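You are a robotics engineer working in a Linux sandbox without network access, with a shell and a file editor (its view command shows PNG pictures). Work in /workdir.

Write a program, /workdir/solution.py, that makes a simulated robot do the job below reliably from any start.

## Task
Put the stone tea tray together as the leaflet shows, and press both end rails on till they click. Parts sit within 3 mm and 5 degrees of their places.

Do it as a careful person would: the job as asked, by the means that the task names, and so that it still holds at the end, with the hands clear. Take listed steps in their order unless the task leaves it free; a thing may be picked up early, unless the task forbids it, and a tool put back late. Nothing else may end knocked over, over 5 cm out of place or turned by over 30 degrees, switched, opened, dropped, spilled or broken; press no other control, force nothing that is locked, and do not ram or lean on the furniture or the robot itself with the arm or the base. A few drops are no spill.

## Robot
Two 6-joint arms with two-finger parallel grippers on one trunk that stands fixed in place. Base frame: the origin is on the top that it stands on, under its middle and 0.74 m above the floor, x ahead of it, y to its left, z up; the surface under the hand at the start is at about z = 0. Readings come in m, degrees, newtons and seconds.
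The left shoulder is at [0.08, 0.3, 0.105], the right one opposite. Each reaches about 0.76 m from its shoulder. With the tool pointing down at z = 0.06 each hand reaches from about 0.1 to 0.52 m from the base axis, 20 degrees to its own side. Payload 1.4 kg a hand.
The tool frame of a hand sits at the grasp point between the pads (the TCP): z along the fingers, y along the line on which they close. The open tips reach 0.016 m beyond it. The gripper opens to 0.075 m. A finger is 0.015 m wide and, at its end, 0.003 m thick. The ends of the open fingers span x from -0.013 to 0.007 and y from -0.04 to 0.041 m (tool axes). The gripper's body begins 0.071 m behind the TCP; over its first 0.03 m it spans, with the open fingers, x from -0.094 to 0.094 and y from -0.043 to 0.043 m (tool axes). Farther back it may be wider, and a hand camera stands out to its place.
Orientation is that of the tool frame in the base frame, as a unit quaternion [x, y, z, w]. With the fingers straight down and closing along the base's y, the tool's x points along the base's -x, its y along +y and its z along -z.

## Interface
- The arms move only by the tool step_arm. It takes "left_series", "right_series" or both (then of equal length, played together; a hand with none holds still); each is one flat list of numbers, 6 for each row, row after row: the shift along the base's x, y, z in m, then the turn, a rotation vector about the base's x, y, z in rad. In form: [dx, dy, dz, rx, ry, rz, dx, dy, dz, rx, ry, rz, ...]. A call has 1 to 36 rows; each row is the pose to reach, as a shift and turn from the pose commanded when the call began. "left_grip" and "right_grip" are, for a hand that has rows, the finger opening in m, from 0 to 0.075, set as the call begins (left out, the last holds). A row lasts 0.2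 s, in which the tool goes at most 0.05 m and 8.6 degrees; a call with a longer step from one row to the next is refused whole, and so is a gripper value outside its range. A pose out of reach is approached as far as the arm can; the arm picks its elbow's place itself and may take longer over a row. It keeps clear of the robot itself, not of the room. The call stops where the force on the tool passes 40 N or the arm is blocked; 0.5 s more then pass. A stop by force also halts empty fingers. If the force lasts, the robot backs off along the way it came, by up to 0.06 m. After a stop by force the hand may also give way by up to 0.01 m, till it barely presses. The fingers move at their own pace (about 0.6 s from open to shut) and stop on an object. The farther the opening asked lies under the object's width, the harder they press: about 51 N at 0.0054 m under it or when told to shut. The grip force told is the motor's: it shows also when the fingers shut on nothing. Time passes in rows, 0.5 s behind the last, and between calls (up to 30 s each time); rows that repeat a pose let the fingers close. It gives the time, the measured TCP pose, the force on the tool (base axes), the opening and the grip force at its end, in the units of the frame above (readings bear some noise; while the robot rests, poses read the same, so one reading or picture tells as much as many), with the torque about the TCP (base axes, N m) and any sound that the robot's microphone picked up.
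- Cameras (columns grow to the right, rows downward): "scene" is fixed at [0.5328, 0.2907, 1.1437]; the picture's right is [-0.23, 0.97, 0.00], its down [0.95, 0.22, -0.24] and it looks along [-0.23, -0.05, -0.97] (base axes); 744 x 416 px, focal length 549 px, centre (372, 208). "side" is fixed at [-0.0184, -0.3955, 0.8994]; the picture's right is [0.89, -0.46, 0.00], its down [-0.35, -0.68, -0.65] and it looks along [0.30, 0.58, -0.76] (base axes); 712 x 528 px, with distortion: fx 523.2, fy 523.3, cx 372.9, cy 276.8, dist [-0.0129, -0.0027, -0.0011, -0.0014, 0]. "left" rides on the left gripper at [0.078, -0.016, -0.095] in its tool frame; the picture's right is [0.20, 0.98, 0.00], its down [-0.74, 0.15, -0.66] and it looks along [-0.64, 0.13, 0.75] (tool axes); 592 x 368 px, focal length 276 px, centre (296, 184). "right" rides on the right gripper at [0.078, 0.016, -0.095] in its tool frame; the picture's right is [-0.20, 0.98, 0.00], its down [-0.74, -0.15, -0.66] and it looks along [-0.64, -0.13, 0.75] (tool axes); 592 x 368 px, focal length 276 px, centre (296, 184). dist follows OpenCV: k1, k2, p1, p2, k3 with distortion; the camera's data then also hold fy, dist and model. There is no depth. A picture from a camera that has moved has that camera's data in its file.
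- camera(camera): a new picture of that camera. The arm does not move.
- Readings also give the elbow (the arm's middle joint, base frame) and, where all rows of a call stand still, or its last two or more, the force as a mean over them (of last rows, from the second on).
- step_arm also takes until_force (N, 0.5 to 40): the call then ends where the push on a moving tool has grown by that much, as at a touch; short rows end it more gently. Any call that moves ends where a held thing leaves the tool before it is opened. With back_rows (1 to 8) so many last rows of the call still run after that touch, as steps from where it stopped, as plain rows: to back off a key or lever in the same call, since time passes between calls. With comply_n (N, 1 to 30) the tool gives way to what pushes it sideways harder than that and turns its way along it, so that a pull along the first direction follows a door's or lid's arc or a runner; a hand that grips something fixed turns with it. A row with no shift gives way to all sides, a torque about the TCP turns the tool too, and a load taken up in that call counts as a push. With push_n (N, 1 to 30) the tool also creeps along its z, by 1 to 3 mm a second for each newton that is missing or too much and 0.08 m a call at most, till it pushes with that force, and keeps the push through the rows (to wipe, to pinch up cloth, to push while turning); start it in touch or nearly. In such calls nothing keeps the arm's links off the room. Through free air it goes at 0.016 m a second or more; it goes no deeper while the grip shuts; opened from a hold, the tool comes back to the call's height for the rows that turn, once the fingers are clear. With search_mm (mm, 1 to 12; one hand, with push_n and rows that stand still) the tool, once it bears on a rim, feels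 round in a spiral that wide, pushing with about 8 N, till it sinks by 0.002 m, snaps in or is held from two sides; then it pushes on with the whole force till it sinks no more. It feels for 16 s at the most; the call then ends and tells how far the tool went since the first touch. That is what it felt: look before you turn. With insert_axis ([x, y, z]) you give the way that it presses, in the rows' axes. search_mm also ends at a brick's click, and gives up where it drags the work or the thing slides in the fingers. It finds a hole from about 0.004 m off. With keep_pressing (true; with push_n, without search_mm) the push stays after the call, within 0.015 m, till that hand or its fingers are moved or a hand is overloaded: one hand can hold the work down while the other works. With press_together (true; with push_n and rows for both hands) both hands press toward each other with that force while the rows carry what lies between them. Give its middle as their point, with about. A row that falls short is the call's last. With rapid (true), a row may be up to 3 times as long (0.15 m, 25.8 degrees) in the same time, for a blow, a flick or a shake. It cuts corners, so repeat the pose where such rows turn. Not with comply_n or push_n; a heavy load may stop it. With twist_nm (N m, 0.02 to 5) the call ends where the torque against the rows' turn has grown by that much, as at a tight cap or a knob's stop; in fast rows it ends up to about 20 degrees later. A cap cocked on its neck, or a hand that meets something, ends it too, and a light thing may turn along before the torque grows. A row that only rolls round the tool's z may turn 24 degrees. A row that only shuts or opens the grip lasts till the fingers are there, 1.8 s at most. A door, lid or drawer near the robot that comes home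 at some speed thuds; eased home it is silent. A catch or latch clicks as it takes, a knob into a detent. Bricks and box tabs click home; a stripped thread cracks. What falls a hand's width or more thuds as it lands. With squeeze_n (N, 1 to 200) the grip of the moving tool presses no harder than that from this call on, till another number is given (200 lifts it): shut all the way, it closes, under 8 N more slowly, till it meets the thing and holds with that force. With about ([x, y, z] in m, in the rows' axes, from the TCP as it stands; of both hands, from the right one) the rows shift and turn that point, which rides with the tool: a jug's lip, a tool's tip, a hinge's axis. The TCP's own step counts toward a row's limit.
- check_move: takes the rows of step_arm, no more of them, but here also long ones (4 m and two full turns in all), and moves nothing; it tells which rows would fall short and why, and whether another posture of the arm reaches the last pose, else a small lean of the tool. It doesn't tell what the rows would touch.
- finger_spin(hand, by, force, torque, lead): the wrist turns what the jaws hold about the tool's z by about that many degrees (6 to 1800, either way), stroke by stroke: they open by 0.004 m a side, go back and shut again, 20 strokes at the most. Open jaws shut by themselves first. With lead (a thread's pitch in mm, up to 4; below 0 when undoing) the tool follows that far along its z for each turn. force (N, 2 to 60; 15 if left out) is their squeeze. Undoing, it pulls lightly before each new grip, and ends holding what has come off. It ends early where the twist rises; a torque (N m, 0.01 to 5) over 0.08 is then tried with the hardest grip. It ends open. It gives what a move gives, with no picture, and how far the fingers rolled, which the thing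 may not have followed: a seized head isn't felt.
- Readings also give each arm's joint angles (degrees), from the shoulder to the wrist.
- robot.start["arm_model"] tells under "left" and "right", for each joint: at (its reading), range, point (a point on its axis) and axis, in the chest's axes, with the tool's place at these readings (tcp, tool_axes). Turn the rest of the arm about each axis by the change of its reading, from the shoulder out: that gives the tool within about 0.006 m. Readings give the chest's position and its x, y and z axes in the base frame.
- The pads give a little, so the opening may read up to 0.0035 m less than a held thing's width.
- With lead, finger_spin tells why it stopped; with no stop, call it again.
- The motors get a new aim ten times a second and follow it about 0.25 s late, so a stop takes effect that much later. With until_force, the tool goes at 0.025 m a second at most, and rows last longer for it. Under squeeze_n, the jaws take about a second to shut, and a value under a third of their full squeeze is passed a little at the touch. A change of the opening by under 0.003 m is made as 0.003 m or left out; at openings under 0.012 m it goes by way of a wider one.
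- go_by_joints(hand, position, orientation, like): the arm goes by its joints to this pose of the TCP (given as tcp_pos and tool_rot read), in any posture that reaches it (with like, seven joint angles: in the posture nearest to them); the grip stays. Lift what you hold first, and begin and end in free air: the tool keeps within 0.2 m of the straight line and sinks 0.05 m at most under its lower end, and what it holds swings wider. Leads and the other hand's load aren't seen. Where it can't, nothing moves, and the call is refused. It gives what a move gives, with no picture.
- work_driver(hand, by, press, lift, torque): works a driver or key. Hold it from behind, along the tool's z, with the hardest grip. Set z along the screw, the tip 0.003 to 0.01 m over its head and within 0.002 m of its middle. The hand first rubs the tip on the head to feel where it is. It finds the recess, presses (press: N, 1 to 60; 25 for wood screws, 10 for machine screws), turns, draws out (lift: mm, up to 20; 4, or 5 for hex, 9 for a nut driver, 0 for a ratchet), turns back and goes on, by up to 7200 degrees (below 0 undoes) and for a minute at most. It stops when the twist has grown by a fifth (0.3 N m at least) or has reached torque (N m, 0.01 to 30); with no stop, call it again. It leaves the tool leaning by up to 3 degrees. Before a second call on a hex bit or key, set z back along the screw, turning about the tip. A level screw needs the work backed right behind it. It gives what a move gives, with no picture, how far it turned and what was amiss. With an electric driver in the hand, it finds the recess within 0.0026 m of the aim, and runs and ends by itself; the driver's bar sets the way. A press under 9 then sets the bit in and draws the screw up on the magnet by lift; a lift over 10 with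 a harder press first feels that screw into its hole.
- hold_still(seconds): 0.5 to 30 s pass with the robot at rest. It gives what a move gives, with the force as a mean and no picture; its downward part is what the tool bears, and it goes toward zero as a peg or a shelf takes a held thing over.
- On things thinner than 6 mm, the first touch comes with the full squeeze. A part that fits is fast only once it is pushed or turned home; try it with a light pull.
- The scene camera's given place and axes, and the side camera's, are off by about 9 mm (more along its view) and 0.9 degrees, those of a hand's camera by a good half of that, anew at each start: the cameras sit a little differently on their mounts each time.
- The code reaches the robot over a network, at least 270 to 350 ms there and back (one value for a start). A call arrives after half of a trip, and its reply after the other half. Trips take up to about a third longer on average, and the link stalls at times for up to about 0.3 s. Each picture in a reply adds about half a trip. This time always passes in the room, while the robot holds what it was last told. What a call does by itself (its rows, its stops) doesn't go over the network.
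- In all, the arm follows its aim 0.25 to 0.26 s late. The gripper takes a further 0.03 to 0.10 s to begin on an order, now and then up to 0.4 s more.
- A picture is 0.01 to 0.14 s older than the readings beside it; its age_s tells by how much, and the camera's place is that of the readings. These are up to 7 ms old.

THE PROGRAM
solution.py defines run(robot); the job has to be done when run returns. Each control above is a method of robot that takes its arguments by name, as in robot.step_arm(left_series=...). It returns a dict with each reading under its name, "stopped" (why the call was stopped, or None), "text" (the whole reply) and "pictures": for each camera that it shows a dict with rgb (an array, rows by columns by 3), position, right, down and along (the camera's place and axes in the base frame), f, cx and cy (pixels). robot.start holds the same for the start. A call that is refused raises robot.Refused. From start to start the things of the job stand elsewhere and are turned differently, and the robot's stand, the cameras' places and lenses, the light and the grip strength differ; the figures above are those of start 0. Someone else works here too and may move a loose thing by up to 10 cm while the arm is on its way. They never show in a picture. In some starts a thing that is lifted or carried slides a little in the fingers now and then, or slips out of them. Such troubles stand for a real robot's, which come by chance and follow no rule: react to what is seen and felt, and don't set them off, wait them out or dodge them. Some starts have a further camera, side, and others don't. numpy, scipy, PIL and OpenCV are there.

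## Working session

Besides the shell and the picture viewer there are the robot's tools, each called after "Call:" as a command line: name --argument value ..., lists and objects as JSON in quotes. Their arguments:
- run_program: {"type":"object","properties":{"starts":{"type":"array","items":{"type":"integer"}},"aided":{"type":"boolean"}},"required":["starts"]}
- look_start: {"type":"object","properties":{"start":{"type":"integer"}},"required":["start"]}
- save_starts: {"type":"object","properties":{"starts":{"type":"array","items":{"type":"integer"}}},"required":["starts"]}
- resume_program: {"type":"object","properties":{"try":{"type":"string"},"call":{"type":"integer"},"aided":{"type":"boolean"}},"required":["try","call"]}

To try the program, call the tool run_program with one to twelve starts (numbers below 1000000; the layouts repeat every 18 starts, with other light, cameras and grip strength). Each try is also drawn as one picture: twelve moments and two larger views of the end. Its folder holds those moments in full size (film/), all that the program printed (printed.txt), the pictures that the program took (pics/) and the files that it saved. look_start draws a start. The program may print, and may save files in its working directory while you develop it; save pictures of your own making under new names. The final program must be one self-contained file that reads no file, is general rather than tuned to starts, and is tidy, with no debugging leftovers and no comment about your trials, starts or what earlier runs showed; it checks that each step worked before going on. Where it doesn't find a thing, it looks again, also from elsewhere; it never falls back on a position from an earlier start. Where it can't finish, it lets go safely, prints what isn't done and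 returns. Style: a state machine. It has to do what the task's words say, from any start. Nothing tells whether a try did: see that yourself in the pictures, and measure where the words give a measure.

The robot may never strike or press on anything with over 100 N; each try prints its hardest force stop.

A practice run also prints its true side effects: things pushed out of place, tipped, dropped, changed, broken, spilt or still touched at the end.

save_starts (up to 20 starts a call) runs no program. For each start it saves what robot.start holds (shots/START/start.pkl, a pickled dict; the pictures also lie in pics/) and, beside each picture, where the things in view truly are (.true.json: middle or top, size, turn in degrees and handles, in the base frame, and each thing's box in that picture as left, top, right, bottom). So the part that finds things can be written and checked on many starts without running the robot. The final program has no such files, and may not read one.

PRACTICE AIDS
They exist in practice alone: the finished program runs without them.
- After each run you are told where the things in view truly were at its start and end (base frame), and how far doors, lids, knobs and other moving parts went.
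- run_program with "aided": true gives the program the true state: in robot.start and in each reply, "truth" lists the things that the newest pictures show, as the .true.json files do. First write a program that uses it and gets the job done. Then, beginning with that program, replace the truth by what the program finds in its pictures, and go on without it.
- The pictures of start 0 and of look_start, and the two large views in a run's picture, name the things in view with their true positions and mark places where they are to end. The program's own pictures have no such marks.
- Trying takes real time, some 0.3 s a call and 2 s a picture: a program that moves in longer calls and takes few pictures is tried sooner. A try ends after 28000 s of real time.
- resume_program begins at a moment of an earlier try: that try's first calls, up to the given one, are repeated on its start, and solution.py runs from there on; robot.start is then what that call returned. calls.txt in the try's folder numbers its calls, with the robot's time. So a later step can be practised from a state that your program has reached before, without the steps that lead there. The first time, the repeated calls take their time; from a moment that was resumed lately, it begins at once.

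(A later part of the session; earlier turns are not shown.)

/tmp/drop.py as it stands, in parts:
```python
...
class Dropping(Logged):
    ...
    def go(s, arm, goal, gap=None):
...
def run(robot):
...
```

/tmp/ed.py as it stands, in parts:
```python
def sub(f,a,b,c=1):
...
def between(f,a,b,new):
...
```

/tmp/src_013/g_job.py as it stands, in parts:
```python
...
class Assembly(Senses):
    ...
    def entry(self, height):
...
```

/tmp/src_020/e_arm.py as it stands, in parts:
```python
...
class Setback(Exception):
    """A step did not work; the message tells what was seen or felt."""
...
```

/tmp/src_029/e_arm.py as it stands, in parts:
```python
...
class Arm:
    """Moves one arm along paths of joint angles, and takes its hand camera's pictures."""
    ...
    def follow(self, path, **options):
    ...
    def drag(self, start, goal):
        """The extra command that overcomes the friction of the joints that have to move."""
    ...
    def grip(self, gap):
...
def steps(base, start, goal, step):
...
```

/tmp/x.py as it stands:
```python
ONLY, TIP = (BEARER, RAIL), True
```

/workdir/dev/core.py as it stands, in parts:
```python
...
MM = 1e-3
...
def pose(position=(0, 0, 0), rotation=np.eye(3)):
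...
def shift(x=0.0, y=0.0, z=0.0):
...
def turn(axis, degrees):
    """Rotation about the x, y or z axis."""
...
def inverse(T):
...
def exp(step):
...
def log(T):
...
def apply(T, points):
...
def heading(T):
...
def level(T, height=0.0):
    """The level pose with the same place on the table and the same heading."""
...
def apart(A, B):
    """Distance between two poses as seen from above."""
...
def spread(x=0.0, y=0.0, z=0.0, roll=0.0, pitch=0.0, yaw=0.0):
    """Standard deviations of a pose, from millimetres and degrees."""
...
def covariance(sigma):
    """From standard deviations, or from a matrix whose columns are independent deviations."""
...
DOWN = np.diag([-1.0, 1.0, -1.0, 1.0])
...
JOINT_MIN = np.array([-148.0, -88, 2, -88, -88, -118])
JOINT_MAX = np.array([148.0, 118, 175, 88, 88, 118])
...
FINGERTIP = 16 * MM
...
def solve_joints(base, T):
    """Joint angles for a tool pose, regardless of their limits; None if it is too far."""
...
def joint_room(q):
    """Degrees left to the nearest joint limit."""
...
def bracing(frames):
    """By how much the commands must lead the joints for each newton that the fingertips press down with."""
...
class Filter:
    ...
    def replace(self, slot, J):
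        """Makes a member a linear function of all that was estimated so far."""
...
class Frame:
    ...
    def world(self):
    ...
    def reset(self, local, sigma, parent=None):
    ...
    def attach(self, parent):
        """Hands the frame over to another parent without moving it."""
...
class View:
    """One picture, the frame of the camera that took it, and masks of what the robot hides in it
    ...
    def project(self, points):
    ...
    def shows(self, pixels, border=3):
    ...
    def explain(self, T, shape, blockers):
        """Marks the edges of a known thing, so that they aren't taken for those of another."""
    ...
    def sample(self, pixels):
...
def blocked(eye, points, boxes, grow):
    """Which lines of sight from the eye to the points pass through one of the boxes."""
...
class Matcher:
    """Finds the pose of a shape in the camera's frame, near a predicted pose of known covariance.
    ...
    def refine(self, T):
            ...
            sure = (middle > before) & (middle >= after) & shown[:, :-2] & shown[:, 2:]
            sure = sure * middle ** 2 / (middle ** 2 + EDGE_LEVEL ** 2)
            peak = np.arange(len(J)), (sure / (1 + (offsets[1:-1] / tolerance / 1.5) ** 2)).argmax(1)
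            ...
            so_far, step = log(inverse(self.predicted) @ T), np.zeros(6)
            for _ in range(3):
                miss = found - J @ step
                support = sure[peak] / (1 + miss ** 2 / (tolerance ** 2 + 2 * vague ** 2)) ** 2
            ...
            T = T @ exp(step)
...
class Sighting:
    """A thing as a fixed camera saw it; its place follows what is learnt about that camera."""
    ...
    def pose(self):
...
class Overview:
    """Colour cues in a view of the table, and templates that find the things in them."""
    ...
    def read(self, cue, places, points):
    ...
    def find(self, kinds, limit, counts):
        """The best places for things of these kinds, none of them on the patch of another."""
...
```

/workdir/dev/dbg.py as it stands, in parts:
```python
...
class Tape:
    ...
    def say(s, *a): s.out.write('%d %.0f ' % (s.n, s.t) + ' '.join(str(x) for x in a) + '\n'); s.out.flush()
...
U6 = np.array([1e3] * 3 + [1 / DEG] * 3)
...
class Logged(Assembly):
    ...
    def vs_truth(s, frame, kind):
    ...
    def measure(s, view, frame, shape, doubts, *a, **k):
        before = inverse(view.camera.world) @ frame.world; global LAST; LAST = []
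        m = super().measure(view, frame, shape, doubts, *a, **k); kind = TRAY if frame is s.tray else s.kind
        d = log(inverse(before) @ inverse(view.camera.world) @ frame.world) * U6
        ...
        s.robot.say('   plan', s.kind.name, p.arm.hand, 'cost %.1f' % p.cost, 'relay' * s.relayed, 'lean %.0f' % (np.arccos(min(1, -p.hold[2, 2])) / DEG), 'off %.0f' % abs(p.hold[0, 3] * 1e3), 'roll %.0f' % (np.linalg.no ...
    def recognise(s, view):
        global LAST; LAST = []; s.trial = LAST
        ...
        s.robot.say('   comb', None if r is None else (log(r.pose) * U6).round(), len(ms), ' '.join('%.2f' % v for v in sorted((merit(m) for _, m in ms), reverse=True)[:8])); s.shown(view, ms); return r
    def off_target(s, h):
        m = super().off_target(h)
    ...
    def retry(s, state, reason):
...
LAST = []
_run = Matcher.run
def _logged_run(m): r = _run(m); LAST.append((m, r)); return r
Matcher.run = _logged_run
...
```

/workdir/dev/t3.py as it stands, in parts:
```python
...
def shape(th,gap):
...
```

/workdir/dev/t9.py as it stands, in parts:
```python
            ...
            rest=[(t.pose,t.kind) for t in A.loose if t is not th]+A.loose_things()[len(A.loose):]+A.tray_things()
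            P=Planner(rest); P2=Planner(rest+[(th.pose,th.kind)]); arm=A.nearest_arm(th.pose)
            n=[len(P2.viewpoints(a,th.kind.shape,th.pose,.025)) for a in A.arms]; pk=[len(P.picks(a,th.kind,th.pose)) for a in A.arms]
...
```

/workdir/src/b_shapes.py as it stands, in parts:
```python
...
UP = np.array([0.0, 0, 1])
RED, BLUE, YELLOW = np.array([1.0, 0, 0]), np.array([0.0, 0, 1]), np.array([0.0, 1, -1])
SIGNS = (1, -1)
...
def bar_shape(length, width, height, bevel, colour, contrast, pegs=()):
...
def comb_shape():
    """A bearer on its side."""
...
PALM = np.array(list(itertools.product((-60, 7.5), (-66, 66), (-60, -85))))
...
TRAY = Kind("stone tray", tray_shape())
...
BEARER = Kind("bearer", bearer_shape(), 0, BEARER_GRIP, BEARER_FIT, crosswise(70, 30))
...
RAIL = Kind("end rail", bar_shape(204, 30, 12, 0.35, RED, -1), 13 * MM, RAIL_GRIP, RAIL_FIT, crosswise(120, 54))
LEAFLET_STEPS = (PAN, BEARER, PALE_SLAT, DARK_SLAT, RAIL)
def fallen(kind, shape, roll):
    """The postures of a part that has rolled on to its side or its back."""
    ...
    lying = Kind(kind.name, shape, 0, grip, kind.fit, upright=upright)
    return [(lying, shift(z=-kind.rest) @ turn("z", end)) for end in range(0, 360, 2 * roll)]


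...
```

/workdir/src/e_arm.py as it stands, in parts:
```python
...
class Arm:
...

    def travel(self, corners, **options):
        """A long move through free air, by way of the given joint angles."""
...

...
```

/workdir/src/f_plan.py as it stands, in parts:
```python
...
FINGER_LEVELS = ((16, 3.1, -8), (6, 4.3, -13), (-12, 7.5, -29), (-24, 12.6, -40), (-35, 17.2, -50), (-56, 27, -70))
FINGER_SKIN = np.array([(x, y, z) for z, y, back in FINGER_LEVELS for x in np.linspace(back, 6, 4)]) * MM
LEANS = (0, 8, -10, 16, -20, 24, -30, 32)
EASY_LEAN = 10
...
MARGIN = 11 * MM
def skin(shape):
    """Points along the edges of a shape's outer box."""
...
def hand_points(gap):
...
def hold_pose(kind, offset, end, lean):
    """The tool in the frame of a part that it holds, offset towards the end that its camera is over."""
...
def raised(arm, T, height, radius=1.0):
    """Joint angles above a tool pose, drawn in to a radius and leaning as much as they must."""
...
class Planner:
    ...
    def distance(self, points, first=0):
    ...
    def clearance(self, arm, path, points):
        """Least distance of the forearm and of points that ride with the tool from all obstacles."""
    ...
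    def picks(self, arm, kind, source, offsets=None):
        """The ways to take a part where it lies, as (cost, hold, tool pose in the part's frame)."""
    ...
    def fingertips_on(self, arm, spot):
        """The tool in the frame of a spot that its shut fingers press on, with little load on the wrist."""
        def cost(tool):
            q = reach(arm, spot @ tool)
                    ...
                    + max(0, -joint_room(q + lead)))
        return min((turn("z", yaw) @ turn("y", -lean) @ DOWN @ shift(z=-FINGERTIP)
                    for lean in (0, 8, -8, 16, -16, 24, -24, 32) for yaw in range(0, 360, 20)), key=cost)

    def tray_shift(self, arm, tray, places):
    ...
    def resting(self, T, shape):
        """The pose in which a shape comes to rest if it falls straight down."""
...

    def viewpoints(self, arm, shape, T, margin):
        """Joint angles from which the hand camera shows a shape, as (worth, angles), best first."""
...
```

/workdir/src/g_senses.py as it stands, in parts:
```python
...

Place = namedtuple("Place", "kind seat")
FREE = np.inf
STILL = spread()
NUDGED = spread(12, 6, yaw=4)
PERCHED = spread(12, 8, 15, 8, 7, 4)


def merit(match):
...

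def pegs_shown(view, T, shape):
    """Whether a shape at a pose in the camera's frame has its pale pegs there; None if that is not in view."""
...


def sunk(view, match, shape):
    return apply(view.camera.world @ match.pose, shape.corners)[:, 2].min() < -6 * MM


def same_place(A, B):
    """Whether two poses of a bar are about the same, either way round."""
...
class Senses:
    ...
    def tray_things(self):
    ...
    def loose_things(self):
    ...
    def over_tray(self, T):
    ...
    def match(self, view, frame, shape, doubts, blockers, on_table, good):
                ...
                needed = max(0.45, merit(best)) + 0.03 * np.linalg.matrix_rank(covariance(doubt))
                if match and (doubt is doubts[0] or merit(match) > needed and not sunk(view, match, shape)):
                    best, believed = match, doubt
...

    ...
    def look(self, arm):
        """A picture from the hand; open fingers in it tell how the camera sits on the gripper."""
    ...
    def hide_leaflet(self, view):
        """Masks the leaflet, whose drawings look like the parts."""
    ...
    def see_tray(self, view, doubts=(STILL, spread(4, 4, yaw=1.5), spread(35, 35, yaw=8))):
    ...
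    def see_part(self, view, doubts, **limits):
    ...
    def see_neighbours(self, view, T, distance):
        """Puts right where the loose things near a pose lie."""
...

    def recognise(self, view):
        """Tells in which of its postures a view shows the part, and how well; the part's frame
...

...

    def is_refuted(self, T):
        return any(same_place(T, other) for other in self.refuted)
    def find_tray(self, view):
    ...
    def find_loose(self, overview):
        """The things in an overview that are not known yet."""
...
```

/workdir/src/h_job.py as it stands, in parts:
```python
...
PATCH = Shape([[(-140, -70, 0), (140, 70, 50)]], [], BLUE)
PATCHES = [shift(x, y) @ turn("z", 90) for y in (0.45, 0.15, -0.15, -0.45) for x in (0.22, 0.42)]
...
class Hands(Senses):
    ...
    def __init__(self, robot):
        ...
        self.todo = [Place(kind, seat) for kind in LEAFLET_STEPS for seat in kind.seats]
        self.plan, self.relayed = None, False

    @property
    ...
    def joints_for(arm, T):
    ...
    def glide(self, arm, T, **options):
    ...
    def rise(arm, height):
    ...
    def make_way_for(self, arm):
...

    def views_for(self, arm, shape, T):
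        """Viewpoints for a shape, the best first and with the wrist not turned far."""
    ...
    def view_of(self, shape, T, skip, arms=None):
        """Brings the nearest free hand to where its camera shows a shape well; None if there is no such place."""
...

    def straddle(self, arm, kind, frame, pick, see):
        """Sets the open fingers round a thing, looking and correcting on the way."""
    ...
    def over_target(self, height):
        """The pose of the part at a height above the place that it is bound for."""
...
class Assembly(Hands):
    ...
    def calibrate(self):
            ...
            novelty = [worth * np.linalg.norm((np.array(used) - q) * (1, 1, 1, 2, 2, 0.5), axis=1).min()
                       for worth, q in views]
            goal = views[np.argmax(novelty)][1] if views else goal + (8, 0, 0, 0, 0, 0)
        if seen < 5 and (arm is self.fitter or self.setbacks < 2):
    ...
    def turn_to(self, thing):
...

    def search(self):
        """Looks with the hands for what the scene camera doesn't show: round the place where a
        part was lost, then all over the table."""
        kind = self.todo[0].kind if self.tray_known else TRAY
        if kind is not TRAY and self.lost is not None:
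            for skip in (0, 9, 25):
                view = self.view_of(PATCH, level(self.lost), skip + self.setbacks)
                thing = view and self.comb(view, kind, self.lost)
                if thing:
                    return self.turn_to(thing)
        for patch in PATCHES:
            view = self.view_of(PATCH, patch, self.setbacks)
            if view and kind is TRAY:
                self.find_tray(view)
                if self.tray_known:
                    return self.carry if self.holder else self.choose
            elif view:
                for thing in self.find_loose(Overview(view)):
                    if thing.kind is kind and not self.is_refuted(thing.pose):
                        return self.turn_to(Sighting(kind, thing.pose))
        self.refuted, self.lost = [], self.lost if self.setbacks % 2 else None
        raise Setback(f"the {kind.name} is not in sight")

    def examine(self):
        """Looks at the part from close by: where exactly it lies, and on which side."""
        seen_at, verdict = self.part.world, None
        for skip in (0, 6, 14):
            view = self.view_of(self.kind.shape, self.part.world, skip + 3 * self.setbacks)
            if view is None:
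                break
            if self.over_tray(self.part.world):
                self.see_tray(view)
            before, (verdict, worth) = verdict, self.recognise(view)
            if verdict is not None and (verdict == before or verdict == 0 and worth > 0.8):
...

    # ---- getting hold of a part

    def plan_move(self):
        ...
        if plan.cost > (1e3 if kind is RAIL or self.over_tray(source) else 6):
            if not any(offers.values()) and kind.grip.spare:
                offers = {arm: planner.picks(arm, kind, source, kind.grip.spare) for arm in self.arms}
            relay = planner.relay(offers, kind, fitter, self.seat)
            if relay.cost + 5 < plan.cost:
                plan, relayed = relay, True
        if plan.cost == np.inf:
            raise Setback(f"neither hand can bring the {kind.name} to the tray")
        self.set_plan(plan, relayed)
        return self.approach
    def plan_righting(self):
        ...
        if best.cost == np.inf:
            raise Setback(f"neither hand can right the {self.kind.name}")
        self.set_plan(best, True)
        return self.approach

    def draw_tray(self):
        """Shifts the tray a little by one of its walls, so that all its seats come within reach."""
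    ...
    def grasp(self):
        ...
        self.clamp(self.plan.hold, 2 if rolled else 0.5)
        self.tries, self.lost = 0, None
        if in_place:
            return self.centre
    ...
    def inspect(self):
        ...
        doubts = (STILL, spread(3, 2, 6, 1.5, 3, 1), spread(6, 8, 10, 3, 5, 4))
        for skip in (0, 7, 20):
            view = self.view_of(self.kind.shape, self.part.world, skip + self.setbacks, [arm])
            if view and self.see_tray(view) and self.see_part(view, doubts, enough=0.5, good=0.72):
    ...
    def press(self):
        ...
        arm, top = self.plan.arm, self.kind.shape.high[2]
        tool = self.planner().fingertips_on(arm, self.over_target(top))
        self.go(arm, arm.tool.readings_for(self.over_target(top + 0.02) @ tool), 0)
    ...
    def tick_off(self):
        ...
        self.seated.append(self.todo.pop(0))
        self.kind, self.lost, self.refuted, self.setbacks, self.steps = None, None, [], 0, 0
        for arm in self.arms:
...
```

View /workdir/viz/a.png

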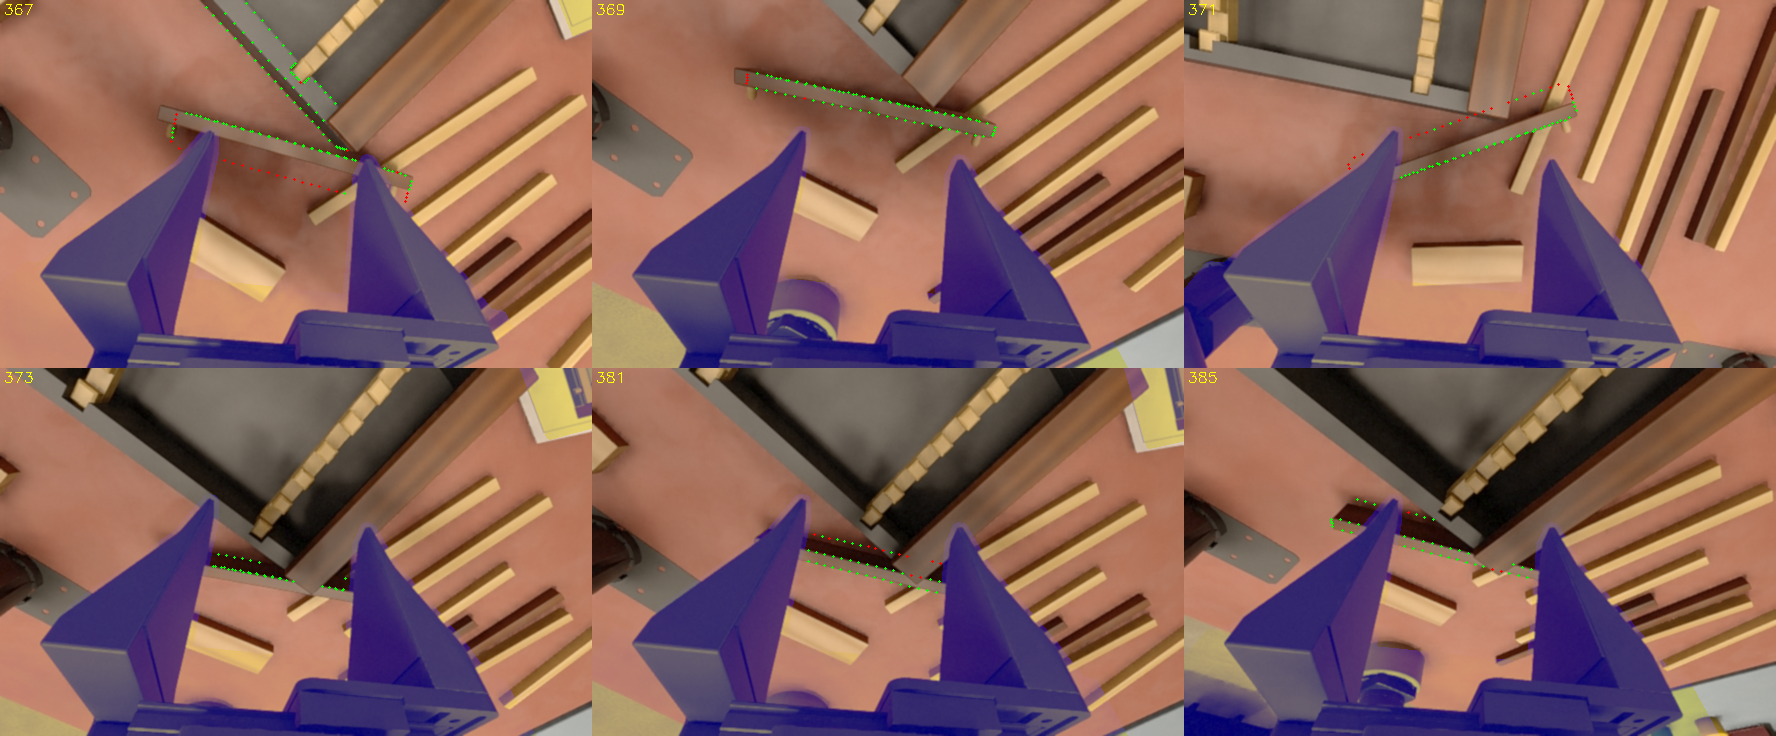

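```bash
cd /workdir && cat > /tmp/e4.py <<'EOF'
exec(open('/tmp/ed.py').read())
# ---- viewpoints that the fingers and other things leave free
sub('f_plan.py','''LEANS = (0, 8''','''OPEN_HAND = np.sort([[(back, s * 37.5, z), (6, s * (37.5 + y), front)]
                     for (front, _, _), (z, y, back) in zip(FINGER_LEVELS, FINGER_LEVELS[1:]) for s in SIGNS]
                    + [[PALM.min(0), PALM.max(0)]], axis=1) * MM
LEANS = (0, 8''')
between('f_plan.py','''    def viewpoints(self''',None,'''    def slide(self, arms, kind, source):
        """The shortest free shift of a part after which a hand can take it; None if there is none."""
        body = skin(kind.shape) * (1, 1, 0.3) + 0.6 * kind.shape.high[2] * UP
        fingers = hand_points(kind.grip.width + MARGIN)[:2 * len(FINGER_SKIN)]
        fingers = apply(hold_pose(kind, 0, 0, 0), fingers * (0, 1, 1))
        moves = []
        for length, angle in itertools.product((0.03, 0.05, 0.08), range(0, 360, 30)):
            step = length * apply(source @ turn("z", angle), (1, 0, 0)) - length * source[:3, 3]
            touching = [(self.distance(apply(source, body) + share * step, 1) < 1 * MM).sum()
                        for share in np.linspace(0, 1, 9)]
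            if max(touching) <= touching[0]:
                room = min(0.012, self.distance(apply(source, fingers) + step, 1).min())
                moves.append((0.1 * length - room, step * (1, 1, 0)))
        moves = [step for _, step in sorted(moves, key=lambda move: move[0])[:12]]
        return next((step for step in moves if any(self.picks(arm, kind, pose(step) @ source) for arm in arms)), None)

    def viewpoints(self, arm, shape, T, margin):
        """Joint angles from which the hand camera shows a shape, as (worth, angles, eye), best first."""
        points, found = apply(T, skin(shape)), []
        top, mount = apply(T, (0, 0, shape.high[2])), arm.camera.local
        backs, heights, leans = (-0.05, 0, 0.04, 0.08, 0.15, 0.24, 0.33), (0.08, 0.12, 0.17), (-30, -15, 0, 15)
        for yaw, back, height, lean in itertools.product(range(0, 360, 30), backs, heights, leans):
            tool = pose(top) @ turn("z", heading(T) + yaw) @ shift(-back, 0, height) @ turn("y", -lean) @ DOWN
            q = solve_joints(arm.tool.base.local, tool)
            if joint_room(q) > 8:
                seen, eye = apply(inverse(tool @ mount), points), (tool @ mount)[:3, 3]
                inside = (np.abs(seen[:, :2]) < seen[:, 2:] * (1, 0.62)).all(1)
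                inside &= ~blocked(mount[:3, 3], apply(mount, seen), OPEN_HAND, 0)
                sharpness = ((eye - top)[2] / np.square(seen).sum(1)).mean() ** 0.5
                found.append((inside.mean() ** 2 * sharpness, q - arm.tool.errors[0], eye))
        found.sort(key=lambda entry: -entry[0])
        clear = (view for view in found
                 if view[0] > 0.2 and self.clearance(arm, [view[1]], hand_points(Arm.WIDE_OPEN)) > margin)
        return list(itertools.islice(clear, 60))
''')
sub('f_plan.py','''            step = length * apply(source @ turn("z", angle), (1, 0, 0)) - length * source[:3, 3]
''','''            step = length * turn("z", heading(source) + angle)[:3, 0]
''')
sub('f_plan.py',"step * (1, 1, 0)))","step))")
sub('f_plan.py','''        """The tool in the frame of a spot that its shut fingers press on, with little load on the wrist."""
''','''        """How shut fingers press on a spot with little load on the wrist, as (cost, tool pose in its frame)."""
''')
sub('f_plan.py','''        return min((turn("z", yaw) @ turn("y", -lean) @ DOWN @ shift(z=-FINGERTIP)
                    for lean in (0, 8, -8, 16, -16, 24, -24, 32) for yaw in range(0, 360, 20)), key=cost)
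''','''        tools = [turn("z", yaw) @ turn("y", -lean) @ DOWN @ shift(z=-FINGERTIP)
                 for lean in (0, 8, -8, 16, -16, 24, -24, 32) for yaw in range(0, 360, 15)]
        return min(((cost(tool), tool) for tool in tools), key=lambda entry: entry[0])
''')
sub('h_job.py',"tool = self.planner().fingertips_on(arm, self.over_target(top))","_, tool = self.planner().fingertips_on(arm, self.over_target(top))")
sub('h_job.py',"for worth, q in views]\n            goal","for worth, q, _ in views]\n            goal")
# ---- arm
sub('e_arm.py','''    def travel(self''','''    def rub(self, goal, force):
        """Moves on to the goal while the fingertips press down."""
        start, lead = self.tool.q, force * bracing(self.tool.frames)
        path = [start + lead / 2, start + lead, *(steps(self.base, start, goal, 4 * MM) + lead + self.drag(start, goal))]
        self.follow(list(np.clip([*path, path[-1]], JOINT_MIN, JOINT_MAX)))

    def travel(self''')
# ---- senses
between('g_senses.py','''def pegs_shown(''','''def sunk(''','''def evidence(match):
    """How strongly a match speaks for its pose, or against it."""
    return 0.0 if match is None else (merit(match) - 0.5) * match.count ** 0.5


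def pegs_shown(view, T, shape):
    """How many pegs of a shape stand out as pale spots, less half the number of those that should but don't."""
    T, count = inverse(view.camera.world) @ T, 0.0
    for peg in shape.pegs[~blocked(inverse(T)[:3, 3], shape.pegs, shape.boxes, 0)]:
        pixels = view.project(apply(T, peg + np.arange(-12, 13, 2)[:, None] * (MM, 0, 0)))
        if view.shows(pixels).all():
            red, green, blue = np.log(view.sample(pixels[None])[0] + 3).T
            pale = 2 * green - red - blue
            count += 1 if pale[4:9].max() > max(pale[:3].mean(), pale[-3:].mean()) + 0.1 else -0.5
    return count


''')
between('g_senses.py','''    def recognise(self''','''    def is_refuted(''','''    def keep(self, view, T):
        """Readies a view of the place round a pose for later: fixes its camera where it is now, and
        marks the edges of all that is known."""
        self.see_tray(view)
        self.see_neighbours(view, T, 0.3)
        view.camera = Fixed(view.camera.world)
        for place, known in self.tray_things() + self.loose_things()[:len(self.loose)]:
            view.explain(place, known.shape, [thing for thing in self.tray_things() if thing[1] is not known])
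        return view

    def cross_check(self, views, shape, T, sigma):
        """Matches a shape in one view after another, each narrowing the doubt for the next; gives the
        evidence of all views, and the pose."""
        cov, worth = covariance(sigma), {}
        for view in [*views, views[0]][:2 * len(views) - 1]:
            match = Matcher(view, shape, inverse(view.camera.world) @ T, cov, self.tray_things(), False).run()
            if merit(match) > 0.4:
                T = view.camera.world @ match.pose
                cov = np.linalg.inv(np.linalg.inv(cov) + match.rows.T @ match.rows) + covariance(spread(1, 1, 1, 1, 0.3, 0.3))
            worth[view] = evidence(match)
        return -np.inf if sunk(T, shape) else np.mean(list(worth.values())), T

    def comb(self, views, kind, T, width):
        """Likely poses of a bar that lies somewhere round a pose, on the table or on other things,
        each with the view that shows it."""
        planner, random, finds = self.planner(), np.random.default_rng(len(self.refuted)), []
        seeds = zip(np.linspace(0, width, int(70 * width)), itertools.cycle(itertools.product(views, POSTURES[kind])))
        for scale, (view, (posture, rest)) in seeds:
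            seed = planner.resting(T @ exp(random.normal(size=6) * scale * spread(30, 35, yaw=18)), posture.shape) @ rest
            finds.append((*self.cross_check([view], posture.shape, seed, spread(20, 10, 5, 5, 3, 8)), view))
        lines = []
        for _, T, view in sorted(finds, key=lambda find: -find[0]):
            if len(lines) < 4 and not any(same_place(T, other) for other in [line for line, _ in lines]):
                lines.append((T, view))
        return lines

    def recognise(self, views, kind, T, width):
        """Finds a part round a pose, in whichever posture all views agree on best; gives their
        evidence, the kind that it is in this posture, and its pose."""
        planner, trials = self.planner(), []
        for line, first in self.comb(views, kind, T, width):
            order = sorted(views, key=lambda view: view is not first)
            for (posture, rest), slide in itertools.product(POSTURES[kind], (0, 25, -25)):
                seed = planner.resting(line @ shift(slide * MM), posture.shape) @ rest
                worth, found = self.cross_check(order, posture.shape, seed, spread(7, 9, 6, 6, 3, 3))
                pegs = np.mean([pegs_shown(view, found, posture.shape) for view in views])
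                trials.append((worth + 0.6 * pegs + 0.2 * (posture is kind), posture, found))
        return max(trials, key=lambda trial: trial[0])

''')
sub('g_senses.py','''def sunk(view, match, shape):
    return apply(view.camera.world @ match.pose, shape.corners)[:, 2].min() < -6 * MM
''','''def sunk(T, shape):
    return apply(T, shape.corners)[:, 2].min() < -6 * MM
''')
sub('g_senses.py',"not sunk(view, match, shape)):","not sunk(view.camera.world @ match.pose, shape)):")
sub('g_senses.py','''Place = namedtuple("Place", "kind seat")
''','''Place = namedtuple("Place", "kind seat")
Fixed = namedtuple("Fixed", "world")
''')
sub('g_senses.py',"PERCHED = spread(12, 8, 15, 8, 7, 4)\n","")
# ---- postures now give the pose over the ground
between('b_shapes.py','''    return [(lying, shift(z=-kind.rest)''',None,'''    return [(lying, turn("z", end)) for end in range(0, 360, 2 * roll)]


def tipped(side):
    """A rail that leans on its pegs and one long edge."""
    return shift(0, side * 11 * MM) @ turn("x", -side * 42) @ shift(0, -side * 15 * MM)


POSTURES = {kind: [(kind, shift(z=kind.rest / 2))] for kind in LEAFLET_STEPS}
POSTURES[BEARER] += fallen(BEARER, comb_shape(), 90) + fallen(BEARER, bar_shape(191, 12, 19, 0, YELLOW, 1), 180)
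POSTURES[RAIL] += [(RAIL, tipped(side)) for side in SIGNS]
POSTURES[RAIL] += fallen(RAIL, bar_shape(204, 12, 30, 0.35, RED, -1, [(95 * s, 13, 15) for s in SIGNS]), 90)
POSTURES[RAIL] += fallen(RAIL, bar_shape(204, 30, 12, 0.35, RED, -1, [(95 * s, 0, 20) for s in SIGNS]), 180)
''')
# ---- job
between('h_job.py','''    def views_for(self''','''    def straddle(''','''    def view_of(self, shape, T, arms=None):
        """Brings the nearest free hand to where its camera shows a shape well, from a side that it has
        not looked from lately and with the wrist not turned far; None if there is no such place."""
        options, free = [], arms or [arm for arm in self.arms if arm is not self.holder]
        for arm in sorted(free, key=lambda arm: apart(T, arm.base) - 0.1 * (arm is self.fitter)):
            if len(options) < 15:
                near = raised(arm, level(T) @ DOWN, 0.06, 0.4)
                near = arm.tool.q if near is None or apart(arm.tool.world, T) < 0.12 else near * (1, 1, 1, 1, 1, 0)
                for worth, q, eye in self.planner(with_part=True).viewpoints(arm, shape, T, 0.025):
                    novelty = min([0.15] + [np.linalg.norm(eye - used) for used in self.eyes])
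                    options.append((worth * novelty / (1 + np.abs(q - near).max() / 150), arm, q, eye))
        if not options:
            return None
        _, arm, goal, eye = max(options, key=lambda option: option[0])
        self.eyes.append(eye)
        self.make_way_for(arm)
        self.go(arm, goal, Arm.WIDE_OPEN)
        return self.hide_leaflet(self.look(arm))

''')
sub('h_job.py',"        self.plan, self.relayed = None, False\n","        self.plan, self.relayed, self.eyes = None, False, []\n")
between('h_job.py','''    def search(self):''','''    # ---- getting hold''','''    def search(self):
        """Looks with the hands for what the scene camera doesn't show: round the place where a
        part was lost, then all over the table."""
        kind = self.todo[0].kind if self.tray_known else TRAY
        if kind is not TRAY and self.lost is not None and self.study(kind, PATCH, level(self.lost), 2):
            return self.plan_move
        for patch in PATCHES:
            view = self.view_of(PATCH, patch)
            if view and kind is TRAY:
                self.find_tray(view)
                if self.tray_known:
                    return self.carry if self.holder else self.choose
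            elif view:
                for thing in self.find_loose(Overview(view)):
                    if thing.kind is kind and not self.is_refuted(thing.pose):
                        return self.turn_to(Sighting(kind, thing.pose))
        self.refuted, self.lost = [], self.lost if self.setbacks % 2 else None
        raise Setback(f"the {kind.name} is not in sight")

    def examine(self):
        """Looks at the part from close by: where exactly it lies, and on which side."""
        kind, seen_at = self.kind, self.part.world
        view = self.view_of(kind.shape, seen_at)
        if view and not self.over_tray(seen_at):
            if self.see_part(view, (STILL, NUDGED), enough=0.85 if len(POSTURES[kind]) > 1 else 0.78, good=0.85):
                self.see_neighbours(view, self.part.world, 0.06)
                return self.plan_move
        if self.study(kind, kind.shape, seen_at, 0.6, view):
            return self.plan_move
        self.refuted.append(seen_at)
        raise Setback(f"no {kind.name} is found where one was seen")

''')
sub('h_job.py','''    def straddle(self''','''    def study(self, kind, shape, T, width, view=None):
        """Looks for a part from three sides of a shape at a pose, and takes it for the part at hand."""
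        views = []
        for _ in range(3):
            view = view or self.view_of(shape, T)
            views, view = views + ([self.keep(view, T)] if view else []), None
        worth, posture, found = self.recognise(views, kind, T, width) if views else (0, None, None)
        if worth > 1.5:
            self.kind = posture
            self.part.reset(found, spread(2, 2, 1.5, 2, 0.7, 0.7))
        return worth > 1.5

    def straddle(self''')
sub('h_job.py','''        for skip in (0, 7, 20):
            view = self.view_of(self.kind.shape, self.part.world, skip + self.setbacks, [arm])''','''        for _ in range(3):
            view = self.view_of(self.kind.shape, self.part.world, [arm])''')
sub('h_job.py',"        self.tries, self.lost = 0, None\n","        self.tries, self.lost, self.eyes = 0, None, []\n")
sub('h_job.py',"self.kind, self.lost, self.refuted, self.setbacks, self.steps = None, None, [], 0, 0","self.kind, self.lost, self.refuted, self.eyes, self.setbacks, self.steps = None, None, [], [], 0, 0")
sub('h_job.py','''            if not any(offers.values()) and kind.grip.spare:
                offers = {arm: planner.picks(arm, kind, source, kind.grip.spare) for arm in self.arms}
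''','''            if not any(offers.values()) and kind.grip.spare:
                offers = {arm: planner.picks(arm, kind, source, kind.grip.spare) for arm in self.arms}
''')
sub('h_job.py','''        if plan.cost == np.inf:
            raise Setback(f"neither hand can bring the {kind.name} to the tray")
''','''        if plan.cost == np.inf:
            return self.nudge
''')
sub('h_job.py','''            raise Setback(f"neither hand can right the {self.kind.name}")
''','''            return self.nudge
''')
sub('h_job.py','''    def draw_tray(self):''','''    def nudge(self):
        """Drags the part by its top to where a hand has room to take it."""
        kind, planner = self.kind, self.planner()
        move, top = planner.slide(self.arms, kind, self.part.world), shift(z=kind.shape.high[2])
        if move is None:
            raise Setback(f"neither hand has room to take the {kind.name}")
        top = shift(np.copysign(12.5 * MM, move @ self.part.world[:3, 0])) @ top
        options = [(*planner.fingertips_on(arm, self.part.world @ top), arm) for arm in self.arms]
        cost, tool, arm = min(options, key=lambda option: option[0])
        if cost == np.inf:
            raise Setback(f"no fingertip reaches the {kind.name}")
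        self.make_way_for(arm)
        self.go(arm, raised(arm, self.part.world @ top @ tool, (self.part.world @ top @ tool)[2, 3] + 0.03), 0)
        for height in (8 * MM, -1.5 * MM):
            self.see_part(self.look(arm), (STILL, spread(8, 3, yaw=2)), enough=0.38, good=0.8)
            self.glide(arm, shift(z=height) @ self.part.world @ top @ tool)
        self.part.attach(arm.tool)
        try:
            arm.rub(self.joints_for(arm, pose(1.2 * move) @ arm.tool.world), 5)
        finally:
            self.part.attach(None)
        self.rise(arm, 0.04)
        self.lost, self.kind = self.part.world, None
        return self.retry(self.take_stock, f"the {kind.name} had to be moved to make room for the fingers")

    def draw_tray(self):''')
# ---- debug hooks
s=open('/workdir/dev/dbg.py').read()
i=s.index("    def recognise(s, view):"); j=s.index("    def off_target")
s=s[:i]+'''    def recognise(s, views, kind, T, width):
        t0 = time.process_time(); r = super().recognise(views, kind, T, width); f = Fixed(r[2])
        s.robot.say('   recognise', [k for k, _ in POSTURES[kind]].index(r[1]), '%.2f' % r[0], (log(r[2]) * U6).round(), '%.0fs' % (time.process_time() - t0), s.vs_truth(f, r[1]))
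        if s.robot.f:
            ts = [t for t in s.robot.truth or [] if t['name'].split()[-1] == kind.name.split()[-1] and kind.name[:4] in t['name']]
            vs = [dict(img=v.rgb, hidden=np.packbits(v.hidden), explained=np.packbits(v.explained), f=v.focal, c=v.centre, cam=v.camera.world) for v in views]
            pickle.dump(dict(views=vs, kind=kind.name, T=T, width=width, truth=ts, tray=s.tray.world, true_tray=[t for t in s.robot.truth or [] if t['name'] == 'stone tea tray'], seated=[(p.kind.name, p.seat) for p in s.seated], loose=[(t.kind.name, t.pose) for t in s.loose], leaflet=s.leaflet and s.leaflet.pose), open('study_%d.pkl' % s.robot.n, 'wb'))
        return r
'''+s[j:]
s=s.replace("LAST = []\n_run","_vi = View.__init__\ndef _view(v, p, c): _vi(v, p, c); v.rgb = cv2.imencode('.png', p['rgb'])[1]\nView.__init__ = _view\nLAST = []\n_run")
s=s.replace("def _logged_run(m): r = _run(m); LAST.append((m, r)); return r","def _logged_run(m): r = _run(m); LAST.append((m, r)); del LAST[:-20]; return r")
open('/workdir/dev/dbg.py','w').write(s)
EOF
python3 /tmp/e4.py; echo "TIP = True" > /tmp/x.py; dev/build.sh dev/dbg.py /tmp/drop.py /tmp/x.py; sed -i 's/arm=A.nearest_arm(th.pose)/arm=A.fitter/' dev/t9.py; python3 dev/t9.py 2 14
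```

```text
2 l  | drip(325,485)l v[60, 0] p[7, 0] | bear(324,619)l v[60, 0] p[9, 0] | bear(436,714)l v[26, 0] p[3, 0] | end (136,40)l v[60, 60] p[28, 23] | end (128,383)l v[13, 1] p[7, 0]
14 l  | bear(301,616)l v[60, 0] p[6, 0] | bear(362,504)l v[60, 0] p[7, 0] | end (118,-33)l v[39, 47] p[24, 28] | end (17,-266)l v[4, 1] p[0, 0]
```

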